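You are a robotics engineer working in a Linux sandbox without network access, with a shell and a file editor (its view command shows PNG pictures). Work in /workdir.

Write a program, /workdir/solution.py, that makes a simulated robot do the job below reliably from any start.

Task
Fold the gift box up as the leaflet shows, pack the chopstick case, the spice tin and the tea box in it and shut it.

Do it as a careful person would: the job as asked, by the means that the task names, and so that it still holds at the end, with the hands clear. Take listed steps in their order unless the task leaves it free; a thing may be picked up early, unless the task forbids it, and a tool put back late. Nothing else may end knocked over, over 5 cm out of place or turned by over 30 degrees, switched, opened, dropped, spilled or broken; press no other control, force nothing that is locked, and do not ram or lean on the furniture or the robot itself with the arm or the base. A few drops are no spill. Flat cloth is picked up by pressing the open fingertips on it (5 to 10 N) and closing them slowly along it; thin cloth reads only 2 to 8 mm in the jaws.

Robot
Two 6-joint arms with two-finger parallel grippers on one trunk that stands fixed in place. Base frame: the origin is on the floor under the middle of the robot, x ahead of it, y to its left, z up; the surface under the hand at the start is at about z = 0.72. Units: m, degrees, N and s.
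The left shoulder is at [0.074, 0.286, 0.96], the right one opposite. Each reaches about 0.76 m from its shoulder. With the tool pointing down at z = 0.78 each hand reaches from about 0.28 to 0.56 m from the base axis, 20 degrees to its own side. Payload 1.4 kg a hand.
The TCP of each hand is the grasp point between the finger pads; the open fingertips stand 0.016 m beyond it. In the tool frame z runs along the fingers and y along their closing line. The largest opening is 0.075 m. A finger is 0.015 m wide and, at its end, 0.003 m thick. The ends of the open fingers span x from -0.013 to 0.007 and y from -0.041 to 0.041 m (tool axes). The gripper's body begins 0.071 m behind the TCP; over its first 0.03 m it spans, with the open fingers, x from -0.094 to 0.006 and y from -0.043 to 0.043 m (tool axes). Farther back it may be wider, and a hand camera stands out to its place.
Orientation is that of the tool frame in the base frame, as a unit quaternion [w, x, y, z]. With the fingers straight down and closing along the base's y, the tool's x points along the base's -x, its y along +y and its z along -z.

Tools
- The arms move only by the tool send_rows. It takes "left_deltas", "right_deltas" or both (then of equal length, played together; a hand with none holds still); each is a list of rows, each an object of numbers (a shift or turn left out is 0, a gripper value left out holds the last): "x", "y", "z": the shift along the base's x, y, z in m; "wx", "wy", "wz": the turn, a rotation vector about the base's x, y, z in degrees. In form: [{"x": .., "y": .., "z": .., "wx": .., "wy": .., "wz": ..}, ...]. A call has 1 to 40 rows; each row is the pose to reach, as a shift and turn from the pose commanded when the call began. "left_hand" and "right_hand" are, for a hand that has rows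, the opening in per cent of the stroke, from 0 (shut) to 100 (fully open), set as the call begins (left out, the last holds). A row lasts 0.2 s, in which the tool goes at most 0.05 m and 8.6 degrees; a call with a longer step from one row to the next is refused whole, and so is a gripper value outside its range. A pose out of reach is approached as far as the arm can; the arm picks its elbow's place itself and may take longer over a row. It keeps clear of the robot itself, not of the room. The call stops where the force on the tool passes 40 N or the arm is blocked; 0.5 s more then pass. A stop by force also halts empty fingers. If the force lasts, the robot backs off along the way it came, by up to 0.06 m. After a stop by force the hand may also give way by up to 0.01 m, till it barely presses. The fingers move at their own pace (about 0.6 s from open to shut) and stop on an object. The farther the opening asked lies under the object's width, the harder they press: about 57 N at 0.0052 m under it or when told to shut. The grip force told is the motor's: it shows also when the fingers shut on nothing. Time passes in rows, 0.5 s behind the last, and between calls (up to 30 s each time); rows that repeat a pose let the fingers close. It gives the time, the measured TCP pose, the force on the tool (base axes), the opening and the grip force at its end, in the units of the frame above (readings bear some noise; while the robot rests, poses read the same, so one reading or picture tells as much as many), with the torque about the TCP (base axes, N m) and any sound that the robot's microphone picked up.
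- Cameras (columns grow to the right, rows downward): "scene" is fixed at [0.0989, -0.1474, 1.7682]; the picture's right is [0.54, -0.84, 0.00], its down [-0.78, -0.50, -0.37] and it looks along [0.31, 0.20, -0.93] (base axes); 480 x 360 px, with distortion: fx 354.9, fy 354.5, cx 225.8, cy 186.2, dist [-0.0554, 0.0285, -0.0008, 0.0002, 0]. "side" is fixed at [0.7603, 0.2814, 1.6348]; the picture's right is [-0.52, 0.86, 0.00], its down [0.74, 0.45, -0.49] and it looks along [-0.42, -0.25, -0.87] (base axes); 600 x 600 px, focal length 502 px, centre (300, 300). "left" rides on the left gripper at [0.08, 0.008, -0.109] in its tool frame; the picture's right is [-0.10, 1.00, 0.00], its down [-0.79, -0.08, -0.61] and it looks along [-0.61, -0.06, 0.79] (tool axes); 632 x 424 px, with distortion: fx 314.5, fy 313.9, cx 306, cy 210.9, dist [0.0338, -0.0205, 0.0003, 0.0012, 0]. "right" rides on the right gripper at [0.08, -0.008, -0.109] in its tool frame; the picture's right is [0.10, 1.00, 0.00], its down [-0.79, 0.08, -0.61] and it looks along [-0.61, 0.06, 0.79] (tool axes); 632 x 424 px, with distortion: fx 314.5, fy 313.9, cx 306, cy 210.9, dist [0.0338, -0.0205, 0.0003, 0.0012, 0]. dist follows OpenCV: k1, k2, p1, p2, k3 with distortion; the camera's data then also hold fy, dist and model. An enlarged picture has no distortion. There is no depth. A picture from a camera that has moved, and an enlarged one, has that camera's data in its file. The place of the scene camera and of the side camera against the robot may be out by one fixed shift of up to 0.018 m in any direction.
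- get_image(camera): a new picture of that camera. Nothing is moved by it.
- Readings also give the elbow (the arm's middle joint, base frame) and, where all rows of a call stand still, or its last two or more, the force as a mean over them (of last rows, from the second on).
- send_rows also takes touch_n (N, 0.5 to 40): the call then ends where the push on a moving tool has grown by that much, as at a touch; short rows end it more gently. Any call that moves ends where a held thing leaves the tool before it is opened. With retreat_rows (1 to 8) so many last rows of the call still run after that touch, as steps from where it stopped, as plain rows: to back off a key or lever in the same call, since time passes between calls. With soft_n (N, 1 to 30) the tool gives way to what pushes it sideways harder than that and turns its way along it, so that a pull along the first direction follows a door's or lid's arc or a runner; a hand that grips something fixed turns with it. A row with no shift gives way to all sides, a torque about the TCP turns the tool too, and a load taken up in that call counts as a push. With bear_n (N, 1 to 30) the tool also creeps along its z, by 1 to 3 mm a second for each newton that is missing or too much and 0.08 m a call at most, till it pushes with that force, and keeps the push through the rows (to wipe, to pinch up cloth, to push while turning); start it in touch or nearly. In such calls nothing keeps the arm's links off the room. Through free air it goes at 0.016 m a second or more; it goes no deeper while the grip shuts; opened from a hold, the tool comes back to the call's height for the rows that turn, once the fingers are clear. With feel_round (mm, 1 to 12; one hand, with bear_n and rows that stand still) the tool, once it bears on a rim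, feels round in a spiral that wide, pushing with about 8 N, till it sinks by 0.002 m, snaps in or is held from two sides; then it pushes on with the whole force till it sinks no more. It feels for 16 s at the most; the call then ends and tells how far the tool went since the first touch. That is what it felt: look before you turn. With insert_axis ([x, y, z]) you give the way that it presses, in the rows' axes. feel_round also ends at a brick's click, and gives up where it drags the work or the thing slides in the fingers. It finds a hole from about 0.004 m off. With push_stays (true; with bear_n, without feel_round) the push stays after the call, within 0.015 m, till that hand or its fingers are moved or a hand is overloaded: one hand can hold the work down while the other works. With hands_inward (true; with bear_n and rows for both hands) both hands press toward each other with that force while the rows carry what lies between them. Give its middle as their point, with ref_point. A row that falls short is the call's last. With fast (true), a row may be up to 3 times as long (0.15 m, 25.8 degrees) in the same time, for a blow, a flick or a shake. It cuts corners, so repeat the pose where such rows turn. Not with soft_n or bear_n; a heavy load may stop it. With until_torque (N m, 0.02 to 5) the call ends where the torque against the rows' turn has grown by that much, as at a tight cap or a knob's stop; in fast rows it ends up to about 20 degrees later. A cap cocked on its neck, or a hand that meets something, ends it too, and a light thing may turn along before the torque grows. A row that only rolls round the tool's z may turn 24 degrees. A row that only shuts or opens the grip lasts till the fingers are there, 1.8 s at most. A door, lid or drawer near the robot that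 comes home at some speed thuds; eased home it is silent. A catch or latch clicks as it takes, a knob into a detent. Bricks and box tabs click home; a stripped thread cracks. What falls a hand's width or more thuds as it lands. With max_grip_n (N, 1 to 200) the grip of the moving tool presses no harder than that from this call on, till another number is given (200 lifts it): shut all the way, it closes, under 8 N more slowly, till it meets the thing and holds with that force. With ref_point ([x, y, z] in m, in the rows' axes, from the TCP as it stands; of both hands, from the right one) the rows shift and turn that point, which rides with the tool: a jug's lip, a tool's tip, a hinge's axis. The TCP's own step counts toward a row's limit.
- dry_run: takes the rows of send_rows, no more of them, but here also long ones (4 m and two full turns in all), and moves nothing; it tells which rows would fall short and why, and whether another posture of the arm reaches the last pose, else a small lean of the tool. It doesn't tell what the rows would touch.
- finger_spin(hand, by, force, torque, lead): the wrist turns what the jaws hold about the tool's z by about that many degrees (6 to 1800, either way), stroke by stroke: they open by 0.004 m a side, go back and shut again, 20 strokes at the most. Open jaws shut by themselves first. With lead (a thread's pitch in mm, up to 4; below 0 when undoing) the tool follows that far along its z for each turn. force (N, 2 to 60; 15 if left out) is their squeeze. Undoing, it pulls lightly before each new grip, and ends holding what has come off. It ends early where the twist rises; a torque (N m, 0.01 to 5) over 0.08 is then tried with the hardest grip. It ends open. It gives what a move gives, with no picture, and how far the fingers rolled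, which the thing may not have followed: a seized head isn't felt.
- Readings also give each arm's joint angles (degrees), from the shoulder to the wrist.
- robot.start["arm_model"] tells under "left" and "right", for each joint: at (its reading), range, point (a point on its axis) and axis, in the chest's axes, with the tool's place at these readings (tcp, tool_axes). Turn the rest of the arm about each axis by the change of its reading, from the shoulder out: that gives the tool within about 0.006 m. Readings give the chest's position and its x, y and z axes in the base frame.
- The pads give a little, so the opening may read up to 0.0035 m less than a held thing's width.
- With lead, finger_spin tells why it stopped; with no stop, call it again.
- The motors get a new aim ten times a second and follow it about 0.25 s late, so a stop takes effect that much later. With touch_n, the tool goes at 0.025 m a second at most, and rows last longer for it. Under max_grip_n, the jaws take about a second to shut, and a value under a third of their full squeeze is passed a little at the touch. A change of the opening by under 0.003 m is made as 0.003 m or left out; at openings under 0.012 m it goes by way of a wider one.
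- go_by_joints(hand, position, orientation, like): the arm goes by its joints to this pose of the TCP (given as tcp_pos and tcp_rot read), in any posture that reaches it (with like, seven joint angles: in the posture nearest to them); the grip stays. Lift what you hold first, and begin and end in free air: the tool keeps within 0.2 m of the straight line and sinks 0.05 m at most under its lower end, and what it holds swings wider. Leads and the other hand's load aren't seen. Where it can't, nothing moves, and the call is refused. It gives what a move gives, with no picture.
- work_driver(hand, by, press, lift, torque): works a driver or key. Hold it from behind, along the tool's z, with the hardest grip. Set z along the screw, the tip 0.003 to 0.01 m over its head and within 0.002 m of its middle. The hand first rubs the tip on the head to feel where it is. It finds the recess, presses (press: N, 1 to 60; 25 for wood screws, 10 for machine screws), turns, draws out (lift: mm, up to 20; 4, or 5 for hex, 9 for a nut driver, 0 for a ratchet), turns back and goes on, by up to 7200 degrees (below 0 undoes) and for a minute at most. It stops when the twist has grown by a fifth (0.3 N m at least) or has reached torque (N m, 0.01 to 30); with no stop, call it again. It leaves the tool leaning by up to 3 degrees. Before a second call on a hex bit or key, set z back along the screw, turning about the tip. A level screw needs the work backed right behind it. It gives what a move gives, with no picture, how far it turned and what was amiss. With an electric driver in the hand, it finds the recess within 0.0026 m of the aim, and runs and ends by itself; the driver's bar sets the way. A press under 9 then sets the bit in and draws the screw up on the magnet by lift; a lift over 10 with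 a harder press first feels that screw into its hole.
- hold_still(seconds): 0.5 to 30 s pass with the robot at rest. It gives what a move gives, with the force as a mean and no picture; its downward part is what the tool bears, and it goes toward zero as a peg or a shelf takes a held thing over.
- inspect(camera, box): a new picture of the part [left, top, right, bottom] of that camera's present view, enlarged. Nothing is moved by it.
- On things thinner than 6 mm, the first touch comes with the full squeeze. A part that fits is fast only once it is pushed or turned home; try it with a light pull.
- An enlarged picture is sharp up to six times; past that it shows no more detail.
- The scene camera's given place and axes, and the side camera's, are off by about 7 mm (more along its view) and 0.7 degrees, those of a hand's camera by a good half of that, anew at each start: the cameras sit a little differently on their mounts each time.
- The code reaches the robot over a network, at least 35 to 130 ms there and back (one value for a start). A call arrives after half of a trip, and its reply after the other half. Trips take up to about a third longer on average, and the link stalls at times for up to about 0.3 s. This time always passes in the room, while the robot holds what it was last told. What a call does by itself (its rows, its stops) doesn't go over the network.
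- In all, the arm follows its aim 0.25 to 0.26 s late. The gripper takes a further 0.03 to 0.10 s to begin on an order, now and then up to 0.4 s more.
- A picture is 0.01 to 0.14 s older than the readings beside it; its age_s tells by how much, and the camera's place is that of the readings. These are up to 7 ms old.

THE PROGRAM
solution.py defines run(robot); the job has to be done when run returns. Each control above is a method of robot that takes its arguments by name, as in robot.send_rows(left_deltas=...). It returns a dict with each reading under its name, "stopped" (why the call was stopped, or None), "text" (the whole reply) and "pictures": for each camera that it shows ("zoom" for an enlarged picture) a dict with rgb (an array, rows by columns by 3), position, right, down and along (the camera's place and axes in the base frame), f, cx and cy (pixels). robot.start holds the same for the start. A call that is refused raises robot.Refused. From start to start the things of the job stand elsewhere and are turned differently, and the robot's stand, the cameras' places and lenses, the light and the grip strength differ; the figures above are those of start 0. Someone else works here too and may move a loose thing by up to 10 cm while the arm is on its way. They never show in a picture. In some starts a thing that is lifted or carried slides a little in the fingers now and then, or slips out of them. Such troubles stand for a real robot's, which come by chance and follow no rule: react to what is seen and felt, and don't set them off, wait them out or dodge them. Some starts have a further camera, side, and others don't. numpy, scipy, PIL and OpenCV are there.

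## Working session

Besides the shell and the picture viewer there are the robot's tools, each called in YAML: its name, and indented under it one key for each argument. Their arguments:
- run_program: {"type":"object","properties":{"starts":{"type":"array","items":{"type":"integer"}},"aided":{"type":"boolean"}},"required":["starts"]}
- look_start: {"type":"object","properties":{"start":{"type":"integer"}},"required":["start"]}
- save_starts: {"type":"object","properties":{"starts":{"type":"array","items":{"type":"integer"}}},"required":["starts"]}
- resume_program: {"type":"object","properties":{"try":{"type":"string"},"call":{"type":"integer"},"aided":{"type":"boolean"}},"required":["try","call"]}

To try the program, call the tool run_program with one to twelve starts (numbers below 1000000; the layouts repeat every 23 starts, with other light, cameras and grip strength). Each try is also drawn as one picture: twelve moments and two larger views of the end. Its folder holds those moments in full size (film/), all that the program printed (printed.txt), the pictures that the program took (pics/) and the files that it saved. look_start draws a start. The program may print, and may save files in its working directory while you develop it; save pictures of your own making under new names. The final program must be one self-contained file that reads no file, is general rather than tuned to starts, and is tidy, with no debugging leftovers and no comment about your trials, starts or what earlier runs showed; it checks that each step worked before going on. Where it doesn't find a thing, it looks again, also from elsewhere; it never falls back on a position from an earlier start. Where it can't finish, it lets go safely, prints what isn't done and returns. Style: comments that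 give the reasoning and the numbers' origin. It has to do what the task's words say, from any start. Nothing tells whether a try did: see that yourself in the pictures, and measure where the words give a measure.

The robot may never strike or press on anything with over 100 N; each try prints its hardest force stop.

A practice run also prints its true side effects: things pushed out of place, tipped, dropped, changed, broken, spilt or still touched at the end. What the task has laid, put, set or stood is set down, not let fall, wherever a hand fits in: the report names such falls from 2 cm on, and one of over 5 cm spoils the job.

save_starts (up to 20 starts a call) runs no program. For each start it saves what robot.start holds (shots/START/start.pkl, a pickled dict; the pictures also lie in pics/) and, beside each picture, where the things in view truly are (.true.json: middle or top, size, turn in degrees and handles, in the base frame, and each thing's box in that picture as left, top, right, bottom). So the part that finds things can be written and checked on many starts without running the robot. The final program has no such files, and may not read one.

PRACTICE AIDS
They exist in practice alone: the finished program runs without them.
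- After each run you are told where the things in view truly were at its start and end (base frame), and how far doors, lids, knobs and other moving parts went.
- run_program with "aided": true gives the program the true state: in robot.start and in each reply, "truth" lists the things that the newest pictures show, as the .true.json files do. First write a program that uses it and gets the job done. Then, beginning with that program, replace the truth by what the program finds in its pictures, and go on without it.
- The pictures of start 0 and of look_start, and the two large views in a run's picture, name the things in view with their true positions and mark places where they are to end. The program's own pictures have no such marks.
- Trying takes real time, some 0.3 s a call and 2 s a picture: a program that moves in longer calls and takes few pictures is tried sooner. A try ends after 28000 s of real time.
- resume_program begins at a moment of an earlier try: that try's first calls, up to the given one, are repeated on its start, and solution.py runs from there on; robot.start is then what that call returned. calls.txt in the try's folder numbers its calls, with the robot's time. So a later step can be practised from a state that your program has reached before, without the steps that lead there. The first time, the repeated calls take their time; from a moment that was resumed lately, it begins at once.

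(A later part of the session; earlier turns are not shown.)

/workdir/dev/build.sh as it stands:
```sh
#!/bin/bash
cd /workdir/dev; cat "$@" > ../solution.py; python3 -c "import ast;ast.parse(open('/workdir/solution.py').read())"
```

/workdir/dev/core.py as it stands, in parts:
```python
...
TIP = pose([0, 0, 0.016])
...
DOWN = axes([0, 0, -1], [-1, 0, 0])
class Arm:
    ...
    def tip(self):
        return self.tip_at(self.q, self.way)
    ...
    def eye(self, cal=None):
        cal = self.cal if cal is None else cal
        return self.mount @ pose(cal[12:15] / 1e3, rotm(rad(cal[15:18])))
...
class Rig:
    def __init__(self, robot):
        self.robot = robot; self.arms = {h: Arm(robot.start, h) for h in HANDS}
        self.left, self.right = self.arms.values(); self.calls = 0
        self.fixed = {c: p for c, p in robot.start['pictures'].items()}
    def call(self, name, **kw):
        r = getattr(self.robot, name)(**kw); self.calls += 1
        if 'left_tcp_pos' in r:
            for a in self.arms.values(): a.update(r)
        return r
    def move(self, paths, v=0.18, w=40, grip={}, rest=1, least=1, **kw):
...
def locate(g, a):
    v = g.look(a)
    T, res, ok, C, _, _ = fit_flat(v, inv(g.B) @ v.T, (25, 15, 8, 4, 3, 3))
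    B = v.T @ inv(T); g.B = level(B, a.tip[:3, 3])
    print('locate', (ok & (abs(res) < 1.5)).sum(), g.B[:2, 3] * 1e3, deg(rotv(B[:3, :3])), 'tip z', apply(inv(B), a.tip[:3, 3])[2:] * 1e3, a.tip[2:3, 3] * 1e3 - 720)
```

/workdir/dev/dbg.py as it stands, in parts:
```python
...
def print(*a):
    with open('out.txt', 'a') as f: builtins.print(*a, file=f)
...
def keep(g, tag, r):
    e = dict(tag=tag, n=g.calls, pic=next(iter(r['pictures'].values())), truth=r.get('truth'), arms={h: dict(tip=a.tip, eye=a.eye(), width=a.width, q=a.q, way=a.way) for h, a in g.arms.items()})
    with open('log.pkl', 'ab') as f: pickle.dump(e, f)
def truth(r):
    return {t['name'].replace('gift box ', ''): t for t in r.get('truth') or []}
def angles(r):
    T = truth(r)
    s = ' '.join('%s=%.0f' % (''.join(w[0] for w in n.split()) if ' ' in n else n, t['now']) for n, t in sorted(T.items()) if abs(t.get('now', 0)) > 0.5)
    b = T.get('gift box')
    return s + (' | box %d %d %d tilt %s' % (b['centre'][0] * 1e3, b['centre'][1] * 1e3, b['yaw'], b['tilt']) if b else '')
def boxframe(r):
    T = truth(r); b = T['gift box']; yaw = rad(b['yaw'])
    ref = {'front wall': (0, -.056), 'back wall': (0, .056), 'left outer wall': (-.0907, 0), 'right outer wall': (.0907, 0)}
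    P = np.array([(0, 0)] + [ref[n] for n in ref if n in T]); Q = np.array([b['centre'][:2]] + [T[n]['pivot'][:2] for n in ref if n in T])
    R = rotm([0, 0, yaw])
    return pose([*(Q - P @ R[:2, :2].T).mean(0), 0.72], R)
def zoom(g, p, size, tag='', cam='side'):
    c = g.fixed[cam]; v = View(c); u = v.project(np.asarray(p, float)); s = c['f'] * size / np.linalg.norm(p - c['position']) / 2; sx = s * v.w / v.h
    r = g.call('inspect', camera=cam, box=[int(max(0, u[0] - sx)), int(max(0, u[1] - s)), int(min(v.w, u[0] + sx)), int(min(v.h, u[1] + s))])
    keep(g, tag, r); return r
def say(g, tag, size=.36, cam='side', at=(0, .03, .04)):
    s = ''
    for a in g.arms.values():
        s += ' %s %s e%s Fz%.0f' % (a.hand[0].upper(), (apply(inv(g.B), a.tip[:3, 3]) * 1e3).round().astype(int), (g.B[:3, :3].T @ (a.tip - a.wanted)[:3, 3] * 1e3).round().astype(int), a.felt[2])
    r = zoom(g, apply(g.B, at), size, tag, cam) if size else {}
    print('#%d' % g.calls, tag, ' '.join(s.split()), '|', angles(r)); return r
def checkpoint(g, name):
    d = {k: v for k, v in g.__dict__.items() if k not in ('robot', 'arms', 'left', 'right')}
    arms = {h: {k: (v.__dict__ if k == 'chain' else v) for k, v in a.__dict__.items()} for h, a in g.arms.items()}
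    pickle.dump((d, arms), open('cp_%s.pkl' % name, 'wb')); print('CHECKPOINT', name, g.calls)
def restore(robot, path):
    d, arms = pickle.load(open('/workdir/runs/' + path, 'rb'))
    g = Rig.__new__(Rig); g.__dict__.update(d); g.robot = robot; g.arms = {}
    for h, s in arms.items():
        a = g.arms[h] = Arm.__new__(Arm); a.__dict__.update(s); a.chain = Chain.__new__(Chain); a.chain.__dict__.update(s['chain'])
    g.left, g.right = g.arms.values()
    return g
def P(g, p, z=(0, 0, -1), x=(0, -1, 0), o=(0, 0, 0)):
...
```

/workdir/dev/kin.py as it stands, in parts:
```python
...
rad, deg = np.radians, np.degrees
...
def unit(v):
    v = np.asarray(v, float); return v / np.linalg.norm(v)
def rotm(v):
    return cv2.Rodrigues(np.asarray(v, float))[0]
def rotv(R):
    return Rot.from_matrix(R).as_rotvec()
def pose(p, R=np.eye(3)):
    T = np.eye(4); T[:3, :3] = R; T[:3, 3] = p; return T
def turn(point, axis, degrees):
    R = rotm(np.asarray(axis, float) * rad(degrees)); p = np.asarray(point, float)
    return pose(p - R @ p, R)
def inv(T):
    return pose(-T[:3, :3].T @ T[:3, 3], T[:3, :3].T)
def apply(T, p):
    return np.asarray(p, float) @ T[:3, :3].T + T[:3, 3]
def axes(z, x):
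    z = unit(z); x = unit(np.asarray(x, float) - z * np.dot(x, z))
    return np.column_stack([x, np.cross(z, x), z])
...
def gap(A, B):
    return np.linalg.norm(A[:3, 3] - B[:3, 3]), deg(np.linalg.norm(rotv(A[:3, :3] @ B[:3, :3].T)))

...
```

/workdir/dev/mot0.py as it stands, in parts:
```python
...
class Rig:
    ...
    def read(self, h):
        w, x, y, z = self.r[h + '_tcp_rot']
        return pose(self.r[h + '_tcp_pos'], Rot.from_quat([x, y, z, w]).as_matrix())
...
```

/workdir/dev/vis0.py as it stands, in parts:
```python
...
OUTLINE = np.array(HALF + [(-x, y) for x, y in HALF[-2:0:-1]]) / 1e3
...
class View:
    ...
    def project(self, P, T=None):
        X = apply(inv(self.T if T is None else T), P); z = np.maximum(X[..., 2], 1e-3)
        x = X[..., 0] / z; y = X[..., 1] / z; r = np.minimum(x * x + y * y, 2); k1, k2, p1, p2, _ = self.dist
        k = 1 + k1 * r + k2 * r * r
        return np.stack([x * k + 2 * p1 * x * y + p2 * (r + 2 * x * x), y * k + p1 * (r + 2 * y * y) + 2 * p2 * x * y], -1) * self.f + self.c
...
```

resume_program:
  try: "006_start4"
  call: 47
  aided: true

```text
start 4: the program ran to its end; ended at 79 s after 13 calls; force stops 0; side effects: none; picture: runs/022_start4/film.png
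truly, at the start (base frame, m): gift box middle [0.332, 0.069, 0.721], turned -90.0 degrees; chopstick case middle [0.431, 0.337, 0.728], turned 170.0 degrees; gift box inside top [0.336, 0.069, 0.722], turned -90.0 degrees; spice tin middle [0.288, -0.252, 0.729], turned 9.0 degrees; tea box middle [0.471, -0.228, 0.729], turned 17.0 degrees; gift box right inner wall middle [0.332, -0.119, 0.721], turned to 0.0 degrees (shut 90.0, open 0.0); gift box right wall top middle [0.332, -0.087, 0.721], turned to 0.0 degrees (shut 90.0, open 0.0); gift box right outer wall middle [0.332, -0.053, 0.721], turned to -0.0 degrees (shut 90.0, open 0.0); gift box left outer wall middle [0.333, 0.191, 0.721], turned to -0.0 degrees (shut 90.0, open 0.0); gift box left back ear middle [0.418, 0.182, 0.721], turned to 0.0 degrees (shut 90.0, open 0.0); gift box back wall middle [0.419, 0.068, 0.721], turned to -0.0 degrees (shut 90.0, open 0.0); gift box right front ear middle [0.247, -0.044, 0.721], turned to -0.0 degrees (shut 90.0, open 0.0); gift box left wall top middle [0.333, 0.224, 0.721], turned to 0.0 degrees (shut 90.0, open 0.0); gift box right back ear middle [0.417, -0.045, 0.721], turned to 0.0 degrees (shut 90.0, open 0.0); gift box left front ear middle [0.247, 0.182, 0.721], turned to -0.0 degrees (shut 90.0, open 0.0); gift box front wall middle [0.246, 0.069, 0.721], turned to 0.0 degrees (shut 90.0, open 0.0)
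truly, at the end (base frame, m): gift box middle [0.327, -0.018, 0.721], turned -52.0 degrees; chopstick case middle [0.431, 0.337, 0.728], turned 170.0 degrees; spice tin middle [0.288, -0.252, 0.729], turned 9.0 degrees; tea box middle [0.471, -0.228, 0.729], turned 17.0 degrees; gift box back wall middle [0.396, 0.036, 0.721], turned to -0.0 degrees (shut 90.0, open 0.0); gift box lid middle [0.463, 0.088, 0.721], turned to 0.0 degrees (shut 90.0, open 0.0); gift box right back ear middle [0.464, -0.055, 0.721], turned to 0.0 degrees (shut 90.0, open 0.0); gift box left back ear middle [0.325, 0.124, 0.721], turned to 0.1 degrees (shut 90.0, open 0.0); gift box right lid wing middle [0.529, 0.005, 0.721], turned to 0.0 degrees (shut 90.0, open 0.0); gift box left lid wing middle [0.4, 0.172, 0.721], turned to 0.1 degrees (shut 90.0, open 0.0); gift box right outer wall middle [0.401, -0.114, 0.721], turned to 0.0 degrees (shut 90.0, open 0.0); gift box left outer wall middle [0.252, 0.079, 0.721], turned to 0.0 degrees (shut 90.0, open 0.0); gift box tuck flap middle [0.529, 0.139, 0.721], turned to 0.0 degrees (shut 90.0, open 0.0); gift box right wall top middle [0.422, -0.141, 0.721], turned to -0.0 degrees (shut 90.0, open 0.0); gift box front wall middle [0.258, -0.071, 0.721], turned to 0.0 degrees (shut 90.0, open 0.0); gift box left wall top middle [0.232, 0.105, 0.721], turned to -0.0 degrees (shut 90.0, open 0.0)
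truly, parts that move: gift box right inner wall turns from 90 (shut) to 0 (open) degrees: 0 at the start, 0 to 0 on the way, 0 at the end; gift box right wall top turns from 90 (shut) to 0 (open) degrees: 0 at the start, 0 to 0 on the way, -0 at the end; gift box right outer wall turns from 90 (shut) to 0 (open) degrees: -0 at the start, -0 to -0 on the way, 0 at the end; gift box left outer wall turns from 90 (shut) to 0 (open) degrees: -0 at the start, -0 to -0 on the way, 0 at the end; gift box left back ear turns from 90 (shut) to 0 (open) degrees: 0 at the start, 0 to 0.1 on the way, 0.1 at the end; gift box back wall turns from 90 (shut) to 0 (open) degrees: -0 at the start, -0 to -0 on the way, -0 at the end; gift box right front ear turns from 90 (shut) to 0 (open) degrees: -0 at the start, -0 to -0 on the way, -0 at the end; gift box left wall top turns from 90 (shut) to 0 (open) degrees: 0 at the start, 0 to 0 on the way, -0 at the end
```

```bash
cd /workdir && dev/last 6 300
```

```text
022_start4
#50 press L [-294 -63 181] e[-2 -1 1] Fz1 R [ 3 66 -3] e[ 3 -2 -5] Fz17 |  | box 332 69 -90 tilt 0
#52 shift L [-294 -63 181] e[-2 -1 1] Fz1 R [31 67 -3] e[ 2 -1 -5] Fz11 |  | box 333 46 -91 tilt 0
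#54 turn L [-294 -63 181] e[-2 -1 1] Fz0 R [31 69 -3] e[ 0 2 -5] Fz13 |  | box 326 37 -84 tilt 0
#56 turn L [-294 -63 181] e[-2 -1 1] Fz1 R [31 71 -2] e[ 0 3 -4] Fz13 |  | box 328 8 -65 tilt 0
#58 turn L [-294 -63 181] e[-2 -1 1] Fz0 R [39 66 -3] e[ 6 -3 -5] Fz10 |  | box 327 -18 -52 tilt 0
#60 off L [-294 -63 181] e[-2 -1 1] Fz1 R [31 72 36] e[-1 4 4] Fz-2 |  | box 327 -18 -52 tilt 0
CHECKPOINT a 60
```

View /workdir/dev/t.png

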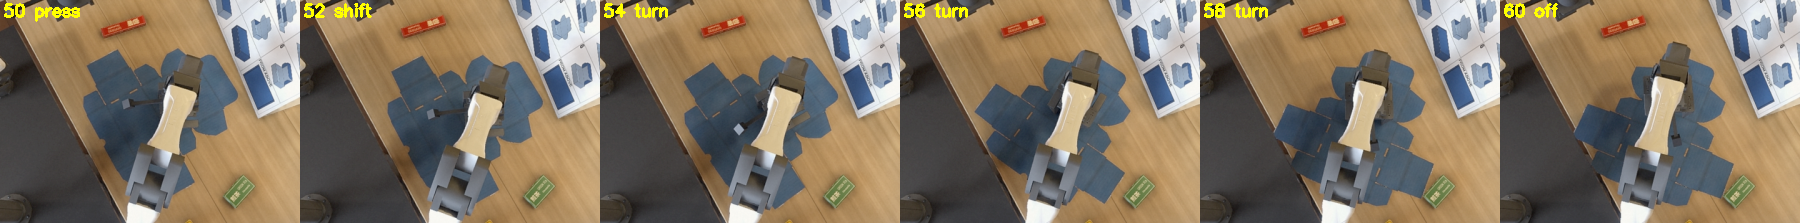

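```bash
cd /workdir && cat > dev/e6.py <<'E'
def run(robot):
    g = Rig(robot); L, R = g.left, g.right
    def dry(tag, paths):
        args = {}
        for a, Ts in paths.items():
            C = a.sent; Ts = [T @ inv(TIP) for T in Ts]
            args[a.hand + '_deltas'] = [dict(zip(('x', 'y', 'z', 'wx', 'wy', 'wz'), map(float, np.r_[T[:3, 3] - C[:3, 3], deg(rotv(T[:3, :3] @ C[:3, :3].T))]))) for T in Ts]
        try: r = robot.dry_run(**args); print(tag, r['text'][:420], list(r) if tag == 'keys' else '')
        except robot.Refused as e: print(tag, 'REFUSED', e)
    g.move({L: pose([.36, .2, .82], DOWN), R: pose([.36, -.2, .82], DOWN)}, grip={L: 0, R: 0})
    dry('keys', {L: [pose([.36, .19, .82], DOWN)]})
    O = lambda a, t, cam: axes([0, -a.s * np.tan(rad(t)), -1], [-1, 0, 0] if cam == 'b' else [0, a.s, 0])
    for tl, cl, tr, cr in ((0, 'b', 0, 'b'), (20, 'b', 0, 'b'), (45, 'b', 0, 'b'), (45, 'b', 45, 'b'), (0, 'o', 0, 'b'), (35, 'o', 0, 'b'), (25, 'o', 25, 'o')):
        dry((tl, cl, tr, cr), {L: [pose([.36, .07, .78], O(L, tl, cl))] * 2, R: [pose([.36, y, .78], O(R, tr, cr)) for y in (-.2, .07)]})
    for y, z, t, c in ((0, .73, 0, 'b'), (0, .80, 0, 'b'), (-.2, .73, 0, 'b'), (-.1, .73, 45, 'b'), (-.1, .73, 25, 'o'), (-.1, .73, 0, 'o'), (-.3, .73, 0, 'o'), (-.45, .73, 0, 'b')):
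        dry((y, z, t, c), {R: [pose([x, y, z], O(R, t, c)) for x in (.36, .15)]})
    r = robot.go_by_joints(hand='right', position=[.36, -.25, .85], orientation=[0, 0, 1, 0]); print(r['text'])
E
dev/build.sh kin.py vis0.py core.py dbg.py e6.py
```

```text
(no output)
```

run_program:
  starts: [4]
  aided: true

```text
start 4: the program ran to its end; ended at 3 s after 18 calls; force stops 0; side effects: none; picture: runs/023_start4/film.png
truly, at the start (base frame, m): gift box middle [0.332, 0.069, 0.721], turned -90.0 degrees; chopstick case middle [0.431, 0.337, 0.728], turned 170.0 degrees; gift box inside top [0.336, 0.069, 0.722], turned -90.0 degrees; spice tin middle [0.288, -0.252, 0.729], turned 9.0 degrees; tea box middle [0.471, -0.228, 0.729], turned 17.0 degrees; gift box right inner wall middle [0.332, -0.119, 0.721], turned to 0.0 degrees (shut 90.0, open 0.0); gift box right wall top middle [0.332, -0.087, 0.721], turned to 0.0 degrees (shut 90.0, open 0.0); gift box right outer wall middle [0.332, -0.053, 0.721], turned to -0.0 degrees (shut 90.0, open 0.0); gift box left outer wall middle [0.333, 0.191, 0.721], turned to -0.0 degrees (shut 90.0, open 0.0); gift box left back ear middle [0.418, 0.182, 0.721], turned to 0.0 degrees (shut 90.0, open 0.0); gift box back wall middle [0.419, 0.068, 0.721], turned to -0.0 degrees (shut 90.0, open 0.0); gift box right front ear middle [0.247, -0.044, 0.721], turned to -0.0 degrees (shut 90.0, open 0.0); gift box left wall top middle [0.333, 0.224, 0.721], turned to 0.0 degrees (shut 90.0, open 0.0); gift box right back ear middle [0.417, -0.045, 0.721], turned to 0.0 degrees (shut 90.0, open 0.0); gift box left front ear middle [0.247, 0.182, 0.721], turned to -0.0 degrees (shut 90.0, open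 0.0); gift box front wall middle [0.246, 0.069, 0.721], turned to 0.0 degrees (shut 90.0, open 0.0)
truly, at the end (base frame, m): gift box middle [0.332, 0.069, 0.721], turned -90.0 degrees; chopstick case middle [0.431, 0.337, 0.728], turned 170.0 degrees; gift box inside top [0.336, 0.069, 0.722], turned -90.0 degrees; spice tin middle [0.288, -0.252, 0.729], turned 9.0 degrees; tea box middle [0.471, -0.228, 0.729], turned 17.0 degrees; gift box left outer wall middle [0.333, 0.191, 0.721], turned to -0.0 degrees (shut 90.0, open 0.0); gift box left wall top middle [0.333, 0.224, 0.721], turned to 0.0 degrees (shut 90.0, open 0.0); gift box left back ear middle [0.418, 0.182, 0.721], turned to 0.0 degrees (shut 90.0, open 0.0); gift box left inner wall middle [0.333, 0.257, 0.721], turned to 0.0 degrees (shut 90.0, open 0.0); gift box left front ear middle [0.247, 0.182, 0.721], turned to -0.0 degrees (shut 90.0, open 0.0); gift box back wall middle [0.419, 0.068, 0.721], turned to -0.0 degrees (shut 90.0, open 0.0); gift box right inner wall middle [0.332, -0.119, 0.721], turned to 0.0 degrees (shut 90.0, open 0.0); gift box left lid wing middle [0.507, 0.174, 0.721], turned to 0.0 degrees (shut 90.0, open 0.0); gift box front wall middle [0.246, 0.069, 0.721], turned to 0.0 degrees (shut 90.0, open 0.0); gift box right wall top middle [0.332, -0.087, 0.721], turned to 0.0 degrees (shut 90.0, open 0.0); gift box lid middle [0.505, 0.068, 0.721], turned to -0.0 degrees (shut 90.0, open 0.0)
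truly, parts that move: gift box right inner wall turns from 90 (shut) to 0 (open) degrees: 0 at the start, 0 to 0 on the way, 0 at the end; gift box right wall top turns from 90 (shut) to 0 (open) degrees: 0 at the start, 0 to 0 on the way, 0 at the end; gift box right outer wall turns from 90 (shut) to 0 (open) degrees: -0 at the start, -0 to -0 on the way, -0 at the end; gift box left outer wall turns from 90 (shut) to 0 (open) degrees: -0 at the start, -0 to -0 on the way, -0 at the end; gift box left back ear turns from 90 (shut) to 0 (open) degrees: 0 at the start, 0 to 0 on the way, 0 at the end; gift box back wall turns from 90 (shut) to 0 (open) degrees: -0 at the start, -0 to -0 on the way, -0 at the end; gift box right front ear turns from 90 (shut) to 0 (open) degrees: -0 at the start, -0 to -0 on the way, -0 at the end; gift box left wall top turns from 90 (shut) to 0 (open) degrees: 0 at the start, 0 to 0 on the way, 0 at the end
```

```bash
cd /workdir && dev/last
```

```text
023_start4
keys every row is in reach ['stopped', 'text', 'every row is in reach', 'truth', 'pictures']
(0, 'b', 0, 'b') right hand would fall short: row 2 (row 2: the arm would meet the other arm; short by 0.153 m and 0.0 degrees; another posture of the arm reaches the last pose) 
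(20, 'b', 0, 'b') right hand would fall short: row 2 (row 2: the arm would meet the other arm; short by 0.081 m and 0.0 degrees; another posture of the arm reaches the last pose) 
(45, 'b', 0, 'b') every row is in reach 
(45, 'b', 45, 'b') every row is in reach 
(0, 'o', 0, 'b') right hand would fall short: row 2 (row 2: the arm would meet the other arm; short by 0.161 m and 0.0 degrees; another posture of the arm reaches the last pose) 
(35, 'o', 0, 'b') right hand would fall short: row 2 (row 2: the arm would meet the other arm; short by 0.06 m and 0.0 degrees; another posture of the arm reaches the last pose) 
(25, 'o', 25, 'o') right hand would fall short: row 2 (row 2: the arm would meet the other arm; short by 0.076 m and 0.0 degrees; another posture of the arm reaches the last pose) 
(0, 0.73, 0, 'b') right hand would fall short: row 2 (row 2: the arm would meet the robot's body; short by 0.109 m and 0.0 degrees; no clear posture reaches the last pose from here; it does with the tool turned by [0.0, 30.0, 0.0] degrees about the base axes) 
(0, 0.8, 0, 'b') right hand would fall short: row 2 (row 2: the arm would meet the robot's body; short by 0.021 m and 0.0 degrees; no clear posture reaches the last pose from here) 
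(-0.2, 0.73, 0, 'b') right hand would fall short: row 2 (row 2: the arm would meet the robot's body; short by 0.109 m and 0.0 degrees; no clear posture reaches the last pose from here; it does with the tool turned by [0.0, 30.0, 0.0] degrees about the base axes) 
(-0.1, 0.73, 45, 'b') right hand would fall short: row 2 (row 2: the arm would meet the robot's body; short by 0.117 m and 0.0 degrees; no clear posture reaches the last pose from here) 
(-0.1, 0.73, 25, 'o') right hand would fall short: row 2 (row 2: the arm would meet the robot's body; short by 0.058 m and 0.0 degrees; no clear posture reaches the last pose from here) 
(-0.1, 0.73, 0, 'o') right hand would fall short: row 2 (row 2: the arm would meet the robot's body; short by 0.058 m and 0.0 degrees; no clear posture reaches the last pose from here) 
(-0.3, 0.73, 0, 'o') right hand would fall short: row 2 (row 2: the arm would meet the robot's body; short by 0.058 m and 0.0 degrees; no clear posture reaches the last pose from here) 
(-0.45, 0.73, 0, 'b') right hand would fall short: row 2 (row 2: the arm would meet the robot's body; short by 0.021 m and 0.0 degrees; no clear posture reaches the last pose from here; it does with the tool turned by [0.0, 30.0, 0.0] degrees about the base axes) 
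time_s: 3.4
left_tcp_pos: [0.361, 0.2032, 0.8326]
left_tcp_rot: [-0.004, 0.0, 1.0, 0.003]
left_ft_force: [1.1, -0.8, 1.4]
left_ft_torque: [-0.01, 0.02, 0.0]
left_grip_width: 0.0
left_gripper_force: 37.7
left_joint angles: [15.7, 27.1, 0.0, 105.7, 47.7, 90.1, 15.8]
left_elbow: [0.1951, 0.2619, 1.195]
right_tcp_pos: [0.3669, -0.2474, 0.8449]
right_tcp_rot: [0.003, 0.013, 1.0, -0.001]
right_ft_force: [5.2, 0.3, 0.0]
right_ft_torque: [0.08, -0.07, -0.09]
right_grip_width: 0.0
right_gripper_force: 38.6
right_joint angles: [8.4, 24.3, 0.0, 106.6, 48.8, 90.2, 9.9]
right_elbow: [0.1869, -0.281, 1.2009]
chest position: [-0.0, 0.0, 0.9599]
chest axes: [[1.0, 0.0, 0.0], [0.0, 1.0, 0.0], [0.0, 0.0, 1.0]]
```

```bash
cd /workdir
cat > dev/steps.py <<'E'

UP = np.array([0, 0, 1.])
def vec(*v):
    return np.array(v + (0,) * (3 - len(v)), float)

class Job(Rig):
    def at(self, p, lean, cam, pad=(0, 0, 0)):
        lean = vec(*lean); t = np.linalg.norm(lean)
        z = -UP if t == 0 else lean / t * np.sin(rad(t)) - UP * np.cos(rad(t))
        return self.B @ pose(vec(*p) / 1e3, axes(z, vec(*cam))) @ pose(-vec(*pad) / 1e3)
    def push(self, f):
        return self.B[:3, :3] @ vec(*f)

    def presser(self, a, p):
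        out = unit(vec(*(p - a.chain.point[0])[:2]))
        return pose(p, axes(.3 * (out - [0, a.s, 0]) - UP, [0, a.s, 0]))
    def drag(self, goal):
        inside = cv2.pointPolygonTest; outline = OUTLINE.astype('f4')
        spots = np.array([(x, y, .002) for x in np.arange(-.2, .201, .02) for y in np.arange(-.1, .27, .02) if inside(outline, (x, y), True) > .014])
        mid = vec(0, .045)
        for attempt in range(6):
            self.locate()
            d, an = gap(self.B, goal)
            if d < .015 and an < 4: return
            c0, c1 = apply(self.B, mid), apply(goal, mid); an = deg(rotv(goal[:3, :3] @ self.B[:3, :3].T)[2])
            for share in (1, .75, .5, .35, .2):
                moves = [pose((c1 - c0) * t) @ turn(c0, UP, an * share * t) for t in np.linspace(0, 1, 7)]
                track = np.array([apply(M @ self.B, spots) for M in moves]); pick = {}
                for a in self.both:
                    y = track[..., 1] * a.s; x = track[..., 0]
                    room = np.minimum.reduce([y - .06, x - max(.25, self.edge + .03), .5 - np.hypot(x - .06, y - .3)]).min(0)
                    pick[a] = room.argmax() if room.max() > 0 else None
                if None not in pick.values(): break
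            else: raise RuntimeError('no drag')
            print('drag', an, share, [spots[i] * 1e3 for i in pick.values()])
            paths = {}
            for a, i in pick.items():
                p = track[:, i]; way = np.gradient(p, axis=0); way /= np.linalg.norm(way, axis=1)[:, None] + 3e-4
                T = [self.presser(a, q) for q in p]
                paths[a] = [T[0], (T[0], -8 * UP)] + [(t, 8 * (.45 * w - UP)) for t, w in zip(T, way)] + [(T[-1], -8 * UP), T[-1], pose(.04 * UP) @ T[-1]]
            self.move({a: pose(.03 * UP) @ p[0] for a, p in paths.items()}, grip=dict.fromkeys(paths, 0))
            self.move(paths, v=.08)

    def raise_edge(self, lifter, holder, hinge, out, length, back, cam, force):
        hinge, out = vec(*hinge), vec(*out)
        side = np.sign(self.at(hinge, (0, 0), cam)[:3, 1] @ self.push(out))
        finger = lambda r, z: self.at(hinge + (r + 4) * out + z * UP, -8 * out, cam, (0, 15 * side))
        hold = lambda d, z: self.at(hinge + (d - back) * out + z * UP, 20 * out, cam, (-2, 0))
        F = lambda r, z: self.push(r * out + z * UP)
        self.move({holder: hold(0, 25), lifter: finger(length, 25)}, grip={holder: 0, lifter: .03})
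        foot = finger(length, 1)
        self.move({holder: [hold(0, 2), (hold(0, 2), F(0, -7))], lifter: [foot, (foot, F(0, -12))]}, v=.06)
        self.move({holder: (hold(7, 2), F(7, -9))}, v=.01)
        self.move({holder: (hold(7, 2), F(force - 1, -10 - force)), lifter: (foot, F(-force, -12))}); say(self, 'load', 0)
        arc = [(finger(length * np.cos(a), 2 + length * np.sin(a)), F(-force * np.cos(a), -.8 * force * np.sin(a))) for a in rad(np.arange(6, 63, 8))]
        self.move({lifter: arc}, v=.03); say(self, 'lifted')
        self.move({holder: (hold(7, 2), F(0, -10)), lifter: [lifter.wanted, finger(length * .7, length + 15)]}); say(self, 'let go')

    def swing(self, hinge, out, cam, r, angle):
        a = rad(angle); out = vec(*out)
        p = vec(*hinge) + (r * np.cos(a) + 4 * np.sin(a)) * out + (r * np.sin(a) - 4 * np.cos(a)) * UP
        return self.at(p, -out * np.interp(angle, [95, 130], [45, 30]), cam, (-2, 0))

    def walls(self):
        s = np.sign(self.B[1, 1]); lid, front = self.both[::int(s)]; cam = (-s, 0)
        self.raise_edge(lid, front, (0, 227.6), (0, 1), 55.2, 90, cam, 13); self.locate()
        self.move({a: pose(.05 * UP) @ a.wanted for a in (front,)})
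        self.raise_edge(front, lid, (25 * s, -56), (0, -1), 61.6, 140, cam, 13); self.locate()
        checkpoint(self, 'edges')
    def walls2(self):
        s = np.sign(self.B[1, 1]); lid, front = self.both[::int(s)]; cam = (-s, 0)
        wall = lambda r, a: self.swing((25 * s, -56), (0, -1), cam, r, a)
        self.move({front: self.at((25 * s, -140, 50), (0, 45), cam)}, grip={front: 0})
        self.move({front: [wall(80, 9), wall(50, 14)] + [wall(48, a) for a in range(30, 151, 20)]}, v=.08); say(self, 'front')
        self.move({front: [wall(48, 178), (wall(48, 178), -8 * UP)]}, v=.06); say(self, 'front flat')
        self.move({lid: [lid.wanted, pose(.07 * UP) @ lid.wanted, self.at((0, 310, 60), (0, -45), cam)]})
        wall = lambda r, a: self.swing((0, 56), (0, 1), cam, r, a)
        self.move({lid: [wall(250, 2.8), wall(214, 3.2), wall(205, 10)]}, v=.08); say(self, 'under')
        self.move({lid: [wall(190, a) for a in range(20, 81, 15)] + [wall(120, 88), wall(50, 92), wall(50, 115)]}, v=.12); say(self, 'up')
        self.move({front: [front.wanted] + [self.swing((25 * s, -56), (0, -1), cam, 48, a) for a in (160, 140, 120, 100)] + [self.at((0, -220, 70), (0, 45), cam)]}); say(self, 'left')
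        self.move({lid: [wall(50, a) for a in (130, 145, 160, 168)]}, v=.05, rest=25); say(self, 'over')
        self.move({lid: [wall(50, a) for a in (150, 135, 120, 105, 90)] + [self.at((0, 160, 60), (0, -45), cam)]}, v=.08); say(self, 'free'); self.locate()
        self.move({front: [self.at((0, 53 + 200 * np.cos(a), 200 * np.sin(a)), (0, 45), cam) for a in rad([158, 145, 130, 115, 100, 86])]}, v=.12); say(self, 'stand')
        self.move({front: self.at((0, -60, 150), (0, 10), cam)}); say(self, 'done')
        checkpoint(self, 'walls')
E
python3 - <<'E'
s=open('/workdir/dev/dbg.py').read()
a=s.index("def boxframe"); b=s.index("def zoom")
s=s[:a]+'''def boxframe(r):
    T = truth(r); b = T['gift box']; yaw = rad(b['yaw'])
    ref = {'front wall': (0, -.056), 'back wall': (0, .056), 'left outer wall': (-.0907, 0), 'right outer wall': (.0907, 0)}
    P = np.array([(0, 0)] + [ref[n] for n in ref if n in T]); Q = np.array([b['centre'][:2]] + [T[n]['pivot'][:2] for n in ref if n in T])
    p = (P - P.mean(0)) @ [1, 1j]; q = (Q - Q.mean(0)) @ [1, 1j]
    yaw = np.angle((q * p.conj()).sum() + .004 * np.exp(1j * yaw)); R = rotm([0, 0, yaw])
    return pose([*(Q - P @ R[:2, :2].T).mean(0), 0.72], R)
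'''+s[b:]
s=s.replace("def say(g, tag, size=.36, cam='side', at=(0, .03, .04))","def say(g, tag, size=.42, cam='scene', at=(0, .03, .04))")
s=s.replace("if k not in ('robot', 'arms', 'left', 'right')","if k not in ('robot', 'arms', 'left', 'right', 'both')").replace("Rig.__new__(Rig)","Job.__new__(Job)").replace("    g.left, g.right = g.arms.values()\n","    g.left, g.right = g.both = tuple(g.arms.values())\n")
s+='''def true_locate(g, *a):
    for cam in ('scene', 'side'):
        r = zoom(g, apply(g.B, (0, .03, .04)), .6, 'locate', cam)
        if 'gift box' in truth(r): g.B = boxframe(r); print('#%d locate' % g.calls, angles(r)); return
'''
open('/workdir/dev/dbg.py','w').write(s)
s=open('/workdir/dev/core.py').read()
s=s.replace("self.left, self.right = self.arms.values();","self.left, self.right = self.both = tuple(self.arms.values());")
open('/workdir/dev/core.py','w').write(s)
E
cat > dev/e7.py <<'E'
Job.locate = true_locate
def run(robot):
    g = restore(robot, '006_start4/cp_cal.pkl'); g.edge = .2
    g.drag(pose([.39, -.035, .72])); checkpoint(g, 'side')
    g.walls(); g.walls2()
E
dev/build.sh kin.py vis0.py core.py steps.py dbg.py e7.py
```

```text
(no output)
```

resume_program:
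  try: "006_start4"
  call: 47
  aided: true

```text
start 4: the program ran to its end; ended at 160 s after 53 calls; force stops 0; side effects: none; picture: runs/024_start4/film.png
truly, at the start (base frame, m): gift box middle [0.332, 0.069, 0.721], turned -90.0 degrees; chopstick case middle [0.431, 0.337, 0.728], turned 170.0 degrees; gift box inside top [0.336, 0.069, 0.722], turned -90.0 degrees; spice tin middle [0.288, -0.252, 0.729], turned 9.0 degrees; tea box middle [0.471, -0.228, 0.729], turned 17.0 degrees; gift box right inner wall middle [0.332, -0.119, 0.721], turned to 0.0 degrees (shut 90.0, open 0.0); gift box right wall top middle [0.332, -0.087, 0.721], turned to 0.0 degrees (shut 90.0, open 0.0); gift box right outer wall middle [0.332, -0.053, 0.721], turned to -0.0 degrees (shut 90.0, open 0.0); gift box left outer wall middle [0.333, 0.191, 0.721], turned to -0.0 degrees (shut 90.0, open 0.0); gift box left back ear middle [0.418, 0.182, 0.721], turned to 0.0 degrees (shut 90.0, open 0.0); gift box back wall middle [0.419, 0.068, 0.721], turned to -0.0 degrees (shut 90.0, open 0.0); gift box right front ear middle [0.247, -0.044, 0.721], turned to -0.0 degrees (shut 90.0, open 0.0); gift box left wall top middle [0.333, 0.224, 0.721], turned to 0.0 degrees (shut 90.0, open 0.0); gift box right back ear middle [0.417, -0.045, 0.721], turned to 0.0 degrees (shut 90.0, open 0.0); gift box left front ear middle [0.247, 0.182, 0.721], turned to -0.0 degrees (shut 90.0, open 0.0); gift box front wall middle [0.246, 0.069, 0.721], turned to 0.0 degrees (shut 90.0, open 0.0)
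truly, at the end (base frame, m): gift box middle [0.396, -0.038, 0.721], turned 0.0 degrees; chopstick case middle [0.431, 0.337, 0.728], turned 170.0 degrees; gift box inside top [0.396, -0.034, 0.722], turned 0.0 degrees; spice tin middle [0.288, -0.252, 0.729], turned 9.0 degrees; tea box middle [0.471, -0.228, 0.729], turned 17.0 degrees; gift box lid middle [0.397, 0.135, 0.721], turned to -0.1 degrees (shut 90.0, open 0.0); gift box tuck flap middle [0.398, 0.217, 0.724], turned to 6.7 degrees (shut 90.0, open 0.0); gift box back wall middle [0.397, 0.049, 0.721], turned to 0.0 degrees (shut 90.0, open 0.0); gift box right lid wing middle [0.503, 0.135, 0.721], turned to 0.1 degrees (shut 90.0, open 0.0); gift box left lid wing middle [0.291, 0.137, 0.721], turned to 0.1 degrees (shut 90.0, open 0.0); gift box right back ear middle [0.51, 0.047, 0.721], turned to 0.1 degrees (shut 90.0, open 0.0); gift box left back ear middle [0.283, 0.048, 0.721], turned to 0.1 degrees (shut 90.0, open 0.0); gift box front wall middle [0.395, -0.125, 0.721], turned to 0.0 degrees (shut 90.0, open 0.0); gift box left front ear middle [0.282, -0.123, 0.721], turned to 0.0 degrees (shut 90.0, open 0.0); gift box right front ear middle [0.509, -0.124, 0.721], turned to 0.0 degrees (shut 90.0, open 0.0); gift box left outer wall middle [0.274, -0.037, 0.721], turned to 0.0 degrees (shut 90.0, open 0.0)
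truly, parts that move: gift box right inner wall turns from 90 (shut) to 0 (open) degrees: 0 at the start, 0 to 0.1 on the way, 0.1 at the end; gift box right wall top turns from 90 (shut) to 0 (open) degrees: 0 at the start, -0.1 to 0 on the way, -0.1 at the end; gift box right outer wall turns from 90 (shut) to 0 (open) degrees: -0 at the start, -0 to 0.1 on the way, 0 at the end; gift box left outer wall turns from 90 (shut) to 0 (open) degrees: -0 at the start, -0 to -0 on the way, 0 at the end; gift box left back ear turns from 90 (shut) to 0 (open) degrees: 0 at the start, 0 to 0.1 on the way, 0.1 at the end; gift box back wall turns from 90 (shut) to 0 (open) degrees: -0 at the start, -0 to 9.2 on the way, 0 at the end; gift box right front ear turns from 90 (shut) to 0 (open) degrees: -0 at the start, -0 to -0 on the way, 0 at the end; gift box left wall top turns from 90 (shut) to 0 (open) degrees: 0 at the start, 0 to 0 on the way, -0 at the end
```

```bash
cd /workdir; dev/last 6 320
```

```text
024_start4
#48 locate  | box 332 69 -90 tilt 0
drag 90.26330618779102 0.75 [array([-80., 140.,   2.]), array([140., -20.,   2.])]
#51 locate  | box 366 0 -40 tilt 0
drag 40.20408598569623 1 [array([-40., 180.,   2.]), array([  80., -100.,    2.])]
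#54 locate  | box 390 -23 -10 tilt 0
drag 9.52893709553483 1 [array([ -0., 260.,   2.]), array([  60., -100.,    2.])]
#57 locate  | box 390 -28 -5 tilt 0
drag 4.928208579664169 1 [array([ -0., 260.,   2.]), array([  60., -100.,    2.])]
#60 locate  | box 391 -31 -3 tilt 0
CHECKPOINT side 60
#64 load L [ -3 269 0] e[-4 -3 -3] Fz16 R [ -4 139 -4] e[-2 -5 -6] Fz24 | 
#66 lifted L [ -3 213 40] e[ -4 -30 -13] Fz-3 R [ -5 141 -4] e[-3 -4 -6] Fz24 | tf=7 | box 391 -28 -3 tilt 0
#68 let go L [ 4 253 75] e[ 3 -3 3] Fz-3 R [ -3 138 -2] e[-1 -6 -4] Fz14 | tf=7 | box 391 -28 -3 tilt 0
#69 locate tf=7 | box 391 -28 -3 tilt 0
#74 load L [23 70 0] e[ 0 -7 -2] Fz22 R [ 21 -105 -1] e[-4 1 -4] Fz14 | 
#76 lifted L [23 70 0] e[ 0 -7 -2] Fz22 R [ 21 -99 42] e[ -4 -25 -17] Fz-0 | bw=9 fw=14 | box 396 -37 0 tilt 9
#78 let go L [24 72 -1] e[ 1 -5 -3] Fz10 R [ 28 -91 80] e[ 3 -3 2] Fz-2 |  | box 396 -38 0 tilt 0
#79 locate  | box 396 -38 0 tilt 0
CHECKPOINT edges 79
#82 front L [23 81 -1] e[ 1 -5 -3] Fz10 R [ 24 -18 27] e[ 1 -1 0] Fz1 |  | box 396 -38 0 tilt 0
#84 front flat L [23 81 -1] e[ 1 -5 -3] Fz10 R [ 19 -11 -1] e[-4 -3 -7] Fz8 |  | box 396 -38 0 tilt 0
#87 under L [ -2 258 32] e[-1 -1 1] Fz-1 R [ 20 -11 -1] e[-3 -3 -6] Fz8 | tf=7 | box 396 -38 0 tilt 0
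#89 up L [-2 36 47] e[ 0 -2 0] Fz1 R [ 20 -11 -1] e[-3 -3 -6] Fz8 |  | box 396 -38 0 tilt 0
#91 left L [-2 37 47] e[ 0 -2 0] Fz1 R [ -1 -222 69] e[-1 -2 -1] Fz1 |  | box 396 -38 0 tilt 0
#93 over L [-1 9 13] e[ 1 1 -2] Fz2 R [ -1 -223 70] e[-1 -3 0] Fz2 |  | box 396 -38 0 tilt 0
#95 free L [ 2 162 60] e[2 2 0] Fz-3 R [ -1 -223 70] e[-1 -3 0] Fz2 | tf=7 | box 396 -38 0 tilt 0
#96 locate tf=7 | box 396 -38 0 tilt 0
#98 stand L [ 1 162 61] e[1 2 1] Fz-2 R [ 0 67 200] e[0 0 0] Fz-2 | tf=7 | box 396 -38 0 tilt 0
#100 done L [ 1 162 61] e[1 2 1] Fz-3 R [ 0 -60 150] e[0 0 0] Fz-1 | tf=7 | box 396 -38 0 tilt 0
CHECKPOINT walls 100
```

View /workdir/dev/t.png

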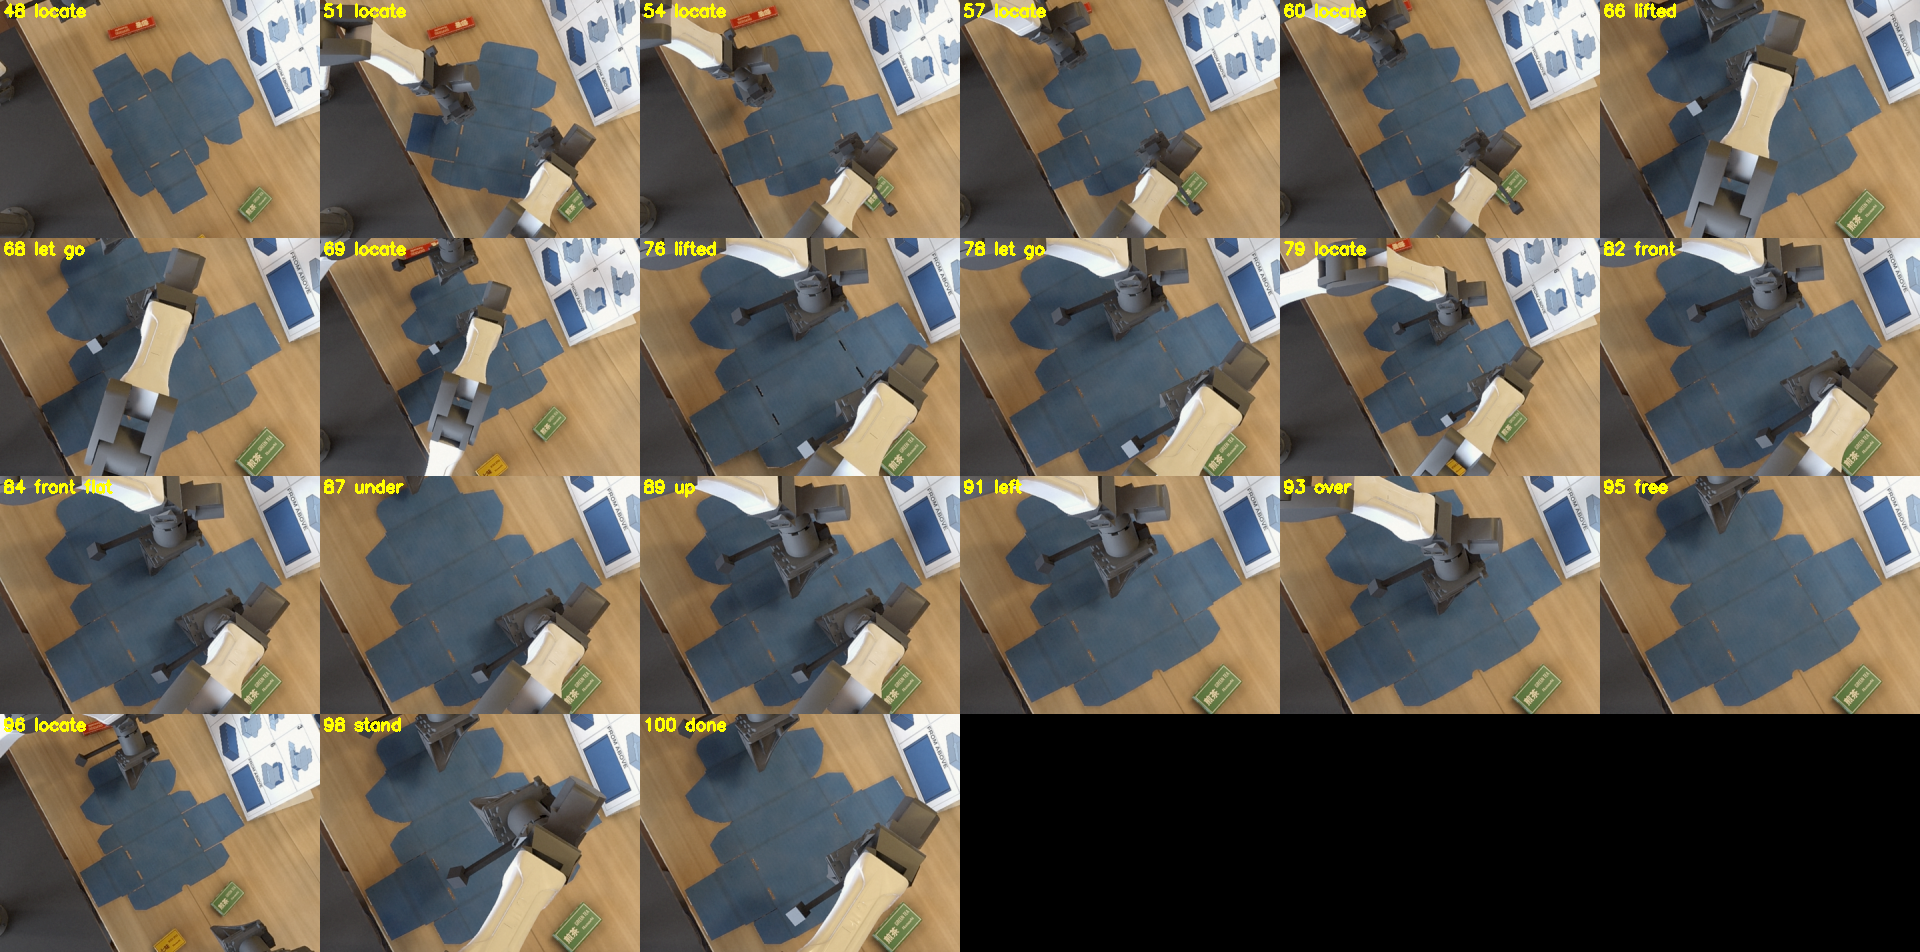

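```bash
cd /workdir && python3 - <<'E'
s=open('/workdir/dev/steps.py').read()
s=s.replace("F(-force * np.cos(a), -.8 * force * np.sin(a))","F(-force * np.cos(a), -.5 * force * np.sin(a))")
s=s.replace("        self.move({lifter: arc}, v=.03); say(self, 'lifted')\n","        macro(self, lifter, side)\n        for m in arc: self.move({lifter: m}, v=.03, rest=0); macro(self, lifter, side)\n")
s=s.replace("self.raise_edge(front, lid, (25 * s, -56), (0, -1), 61.6, 140, cam, 13)","self.raise_edge(front, lid, (25 * s, -56), (0, -1), 61.6, 75, cam, 13)")
open('/workdir/dev/steps.py','w').write(s)
E
cat >> dev/dbg.py <<'E'
def macro(g, a, side):
    u = View(g.fixed[a.hand]).project(np.array([0, side * a.width / 2, 0]), a.eye()).astype(int).tolist()
    r = g.call('inspect', camera=a.hand, box=[u[0] - 52, u[1] - 35, u[0] + 53, u[1] + 35]); keep(g, 'macro', r); M = g.B[:3, :3].T
    print('   #%d' % g.calls, apply(inv(g.B) @ a.tip, [0, side * a.width / 2, 0]) * 1e3, 'e', M @ (a.tip - a.wanted)[:3, 3] * 1e3, 'z', deg(M @ a.tip[:3, 2])[:2], 'F', M @ a.felt, 'w %.1f' % (a.width * 1e3), angles(r))
E
cat > dev/e7.py <<'E'
Job.locate = true_locate
def run(robot):
    g = restore(robot, '024_start4/cp_side.pkl')
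    g.walls()
E
dev/build.sh kin.py vis0.py core.py steps.py dbg.py e7.py
```

```text
(no output)
```

resume_program:
  try: "024_start4"
  call: 60
  aided: true

```text
start 4: the program ran to its end; ended at 129 s after 49 calls; force stops 0; side effects: gift box is still touched; picture: runs/025_start4/film.png
truly, at the start (base frame, m): gift box middle [0.332, 0.069, 0.721], turned -90.0 degrees; chopstick case middle [0.431, 0.337, 0.728], turned 170.0 degrees; gift box inside top [0.336, 0.069, 0.722], turned -90.0 degrees; spice tin middle [0.288, -0.252, 0.729], turned 9.0 degrees; tea box middle [0.471, -0.228, 0.729], turned 17.0 degrees; gift box right inner wall middle [0.332, -0.119, 0.721], turned to 0.0 degrees (shut 90.0, open 0.0); gift box right wall top middle [0.332, -0.087, 0.721], turned to 0.0 degrees (shut 90.0, open 0.0); gift box right outer wall middle [0.332, -0.053, 0.721], turned to -0.0 degrees (shut 90.0, open 0.0); gift box left outer wall middle [0.333, 0.191, 0.721], turned to -0.0 degrees (shut 90.0, open 0.0); gift box left back ear middle [0.418, 0.182, 0.721], turned to 0.0 degrees (shut 90.0, open 0.0); gift box back wall middle [0.419, 0.068, 0.721], turned to -0.0 degrees (shut 90.0, open 0.0); gift box right front ear middle [0.247, -0.044, 0.721], turned to -0.0 degrees (shut 90.0, open 0.0); gift box left wall top middle [0.333, 0.224, 0.721], turned to 0.0 degrees (shut 90.0, open 0.0); gift box right back ear middle [0.417, -0.045, 0.721], turned to 0.0 degrees (shut 90.0, open 0.0); gift box left front ear middle [0.247, 0.182, 0.721], turned to -0.0 degrees (shut 90.0, open 0.0); gift box front wall middle [0.246, 0.069, 0.721], turned to 0.0 degrees (shut 90.0, open 0.0)
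truly, at the end (base frame, m): gift box middle [0.388, -0.054, 0.721], turned -4.0 degrees; chopstick case middle [0.431, 0.337, 0.728], turned 170.0 degrees; gift box inside top [0.389, -0.05, 0.722], turned -4.0 degrees; spice tin middle [0.288, -0.252, 0.729], turned 9.0 degrees; tea box middle [0.471, -0.228, 0.729], turned 17.0 degrees; gift box back wall middle [0.394, 0.033, 0.721], turned to 0.0 degrees (shut 90.0, open 0.0); gift box front wall middle [0.382, -0.14, 0.722], turned to 1.2 degrees (shut 90.0, open 0.0); gift box right outer wall middle [0.51, -0.062, 0.721], turned to 0.0 degrees (shut 90.0, open 0.0); gift box right back ear middle [0.507, 0.024, 0.721], turned to 0.1 degrees (shut 90.0, open 0.0); gift box right front ear middle [0.495, -0.147, 0.722], turned to 0.0 degrees (shut 90.0, open 0.0); gift box right wall top middle [0.543, -0.064, 0.721], turned to -0.1 degrees (shut 90.0, open 0.0); gift box left front ear middle [0.27, -0.131, 0.722], turned to 0.0 degrees (shut 90.0, open 0.0); gift box left outer wall middle [0.267, -0.045, 0.721], turned to 0.0 degrees (shut 90.0, open 0.0); gift box lid middle [0.4, 0.119, 0.721], turned to -0.0 degrees (shut 90.0, open 0.0); gift box left back ear middle [0.281, 0.039, 0.721], turned to 0.1 degrees (shut 90.0, open 0.0); gift box right inner wall middle [0.576, -0.067, 0.721], turned to 0.1 degrees (shut 90.0, open 0.0)
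truly, parts that move: gift box right inner wall turns from 90 (shut) to 0 (open) degrees: 0 at the start, 0 to 0.1 on the way, 0.1 at the end; gift box right wall top turns from 90 (shut) to 0 (open) degrees: 0 at the start, -0.1 to 0 on the way, -0.1 at the end; gift box right outer wall turns from 90 (shut) to 0 (open) degrees: -0 at the start, -0 to -0 on the way, 0 at the end; gift box left outer wall turns from 90 (shut) to 0 (open) degrees: -0 at the start, -0 to -0 on the way, 0 at the end; gift box left back ear turns from 90 (shut) to 0 (open) degrees: 0 at the start, 0 to 0.1 on the way, 0.1 at the end; gift box back wall turns from 90 (shut) to 0 (open) degrees: -0 at the start, -0.1 to -0 on the way, 0 at the end; gift box right front ear turns from 90 (shut) to 0 (open) degrees: -0 at the start, -0 to -0 on the way, 0 at the end; gift box left wall top turns from 90 (shut) to 0 (open) degrees: 0 at the start, 0 to 0 on the way, 0 at the end
```

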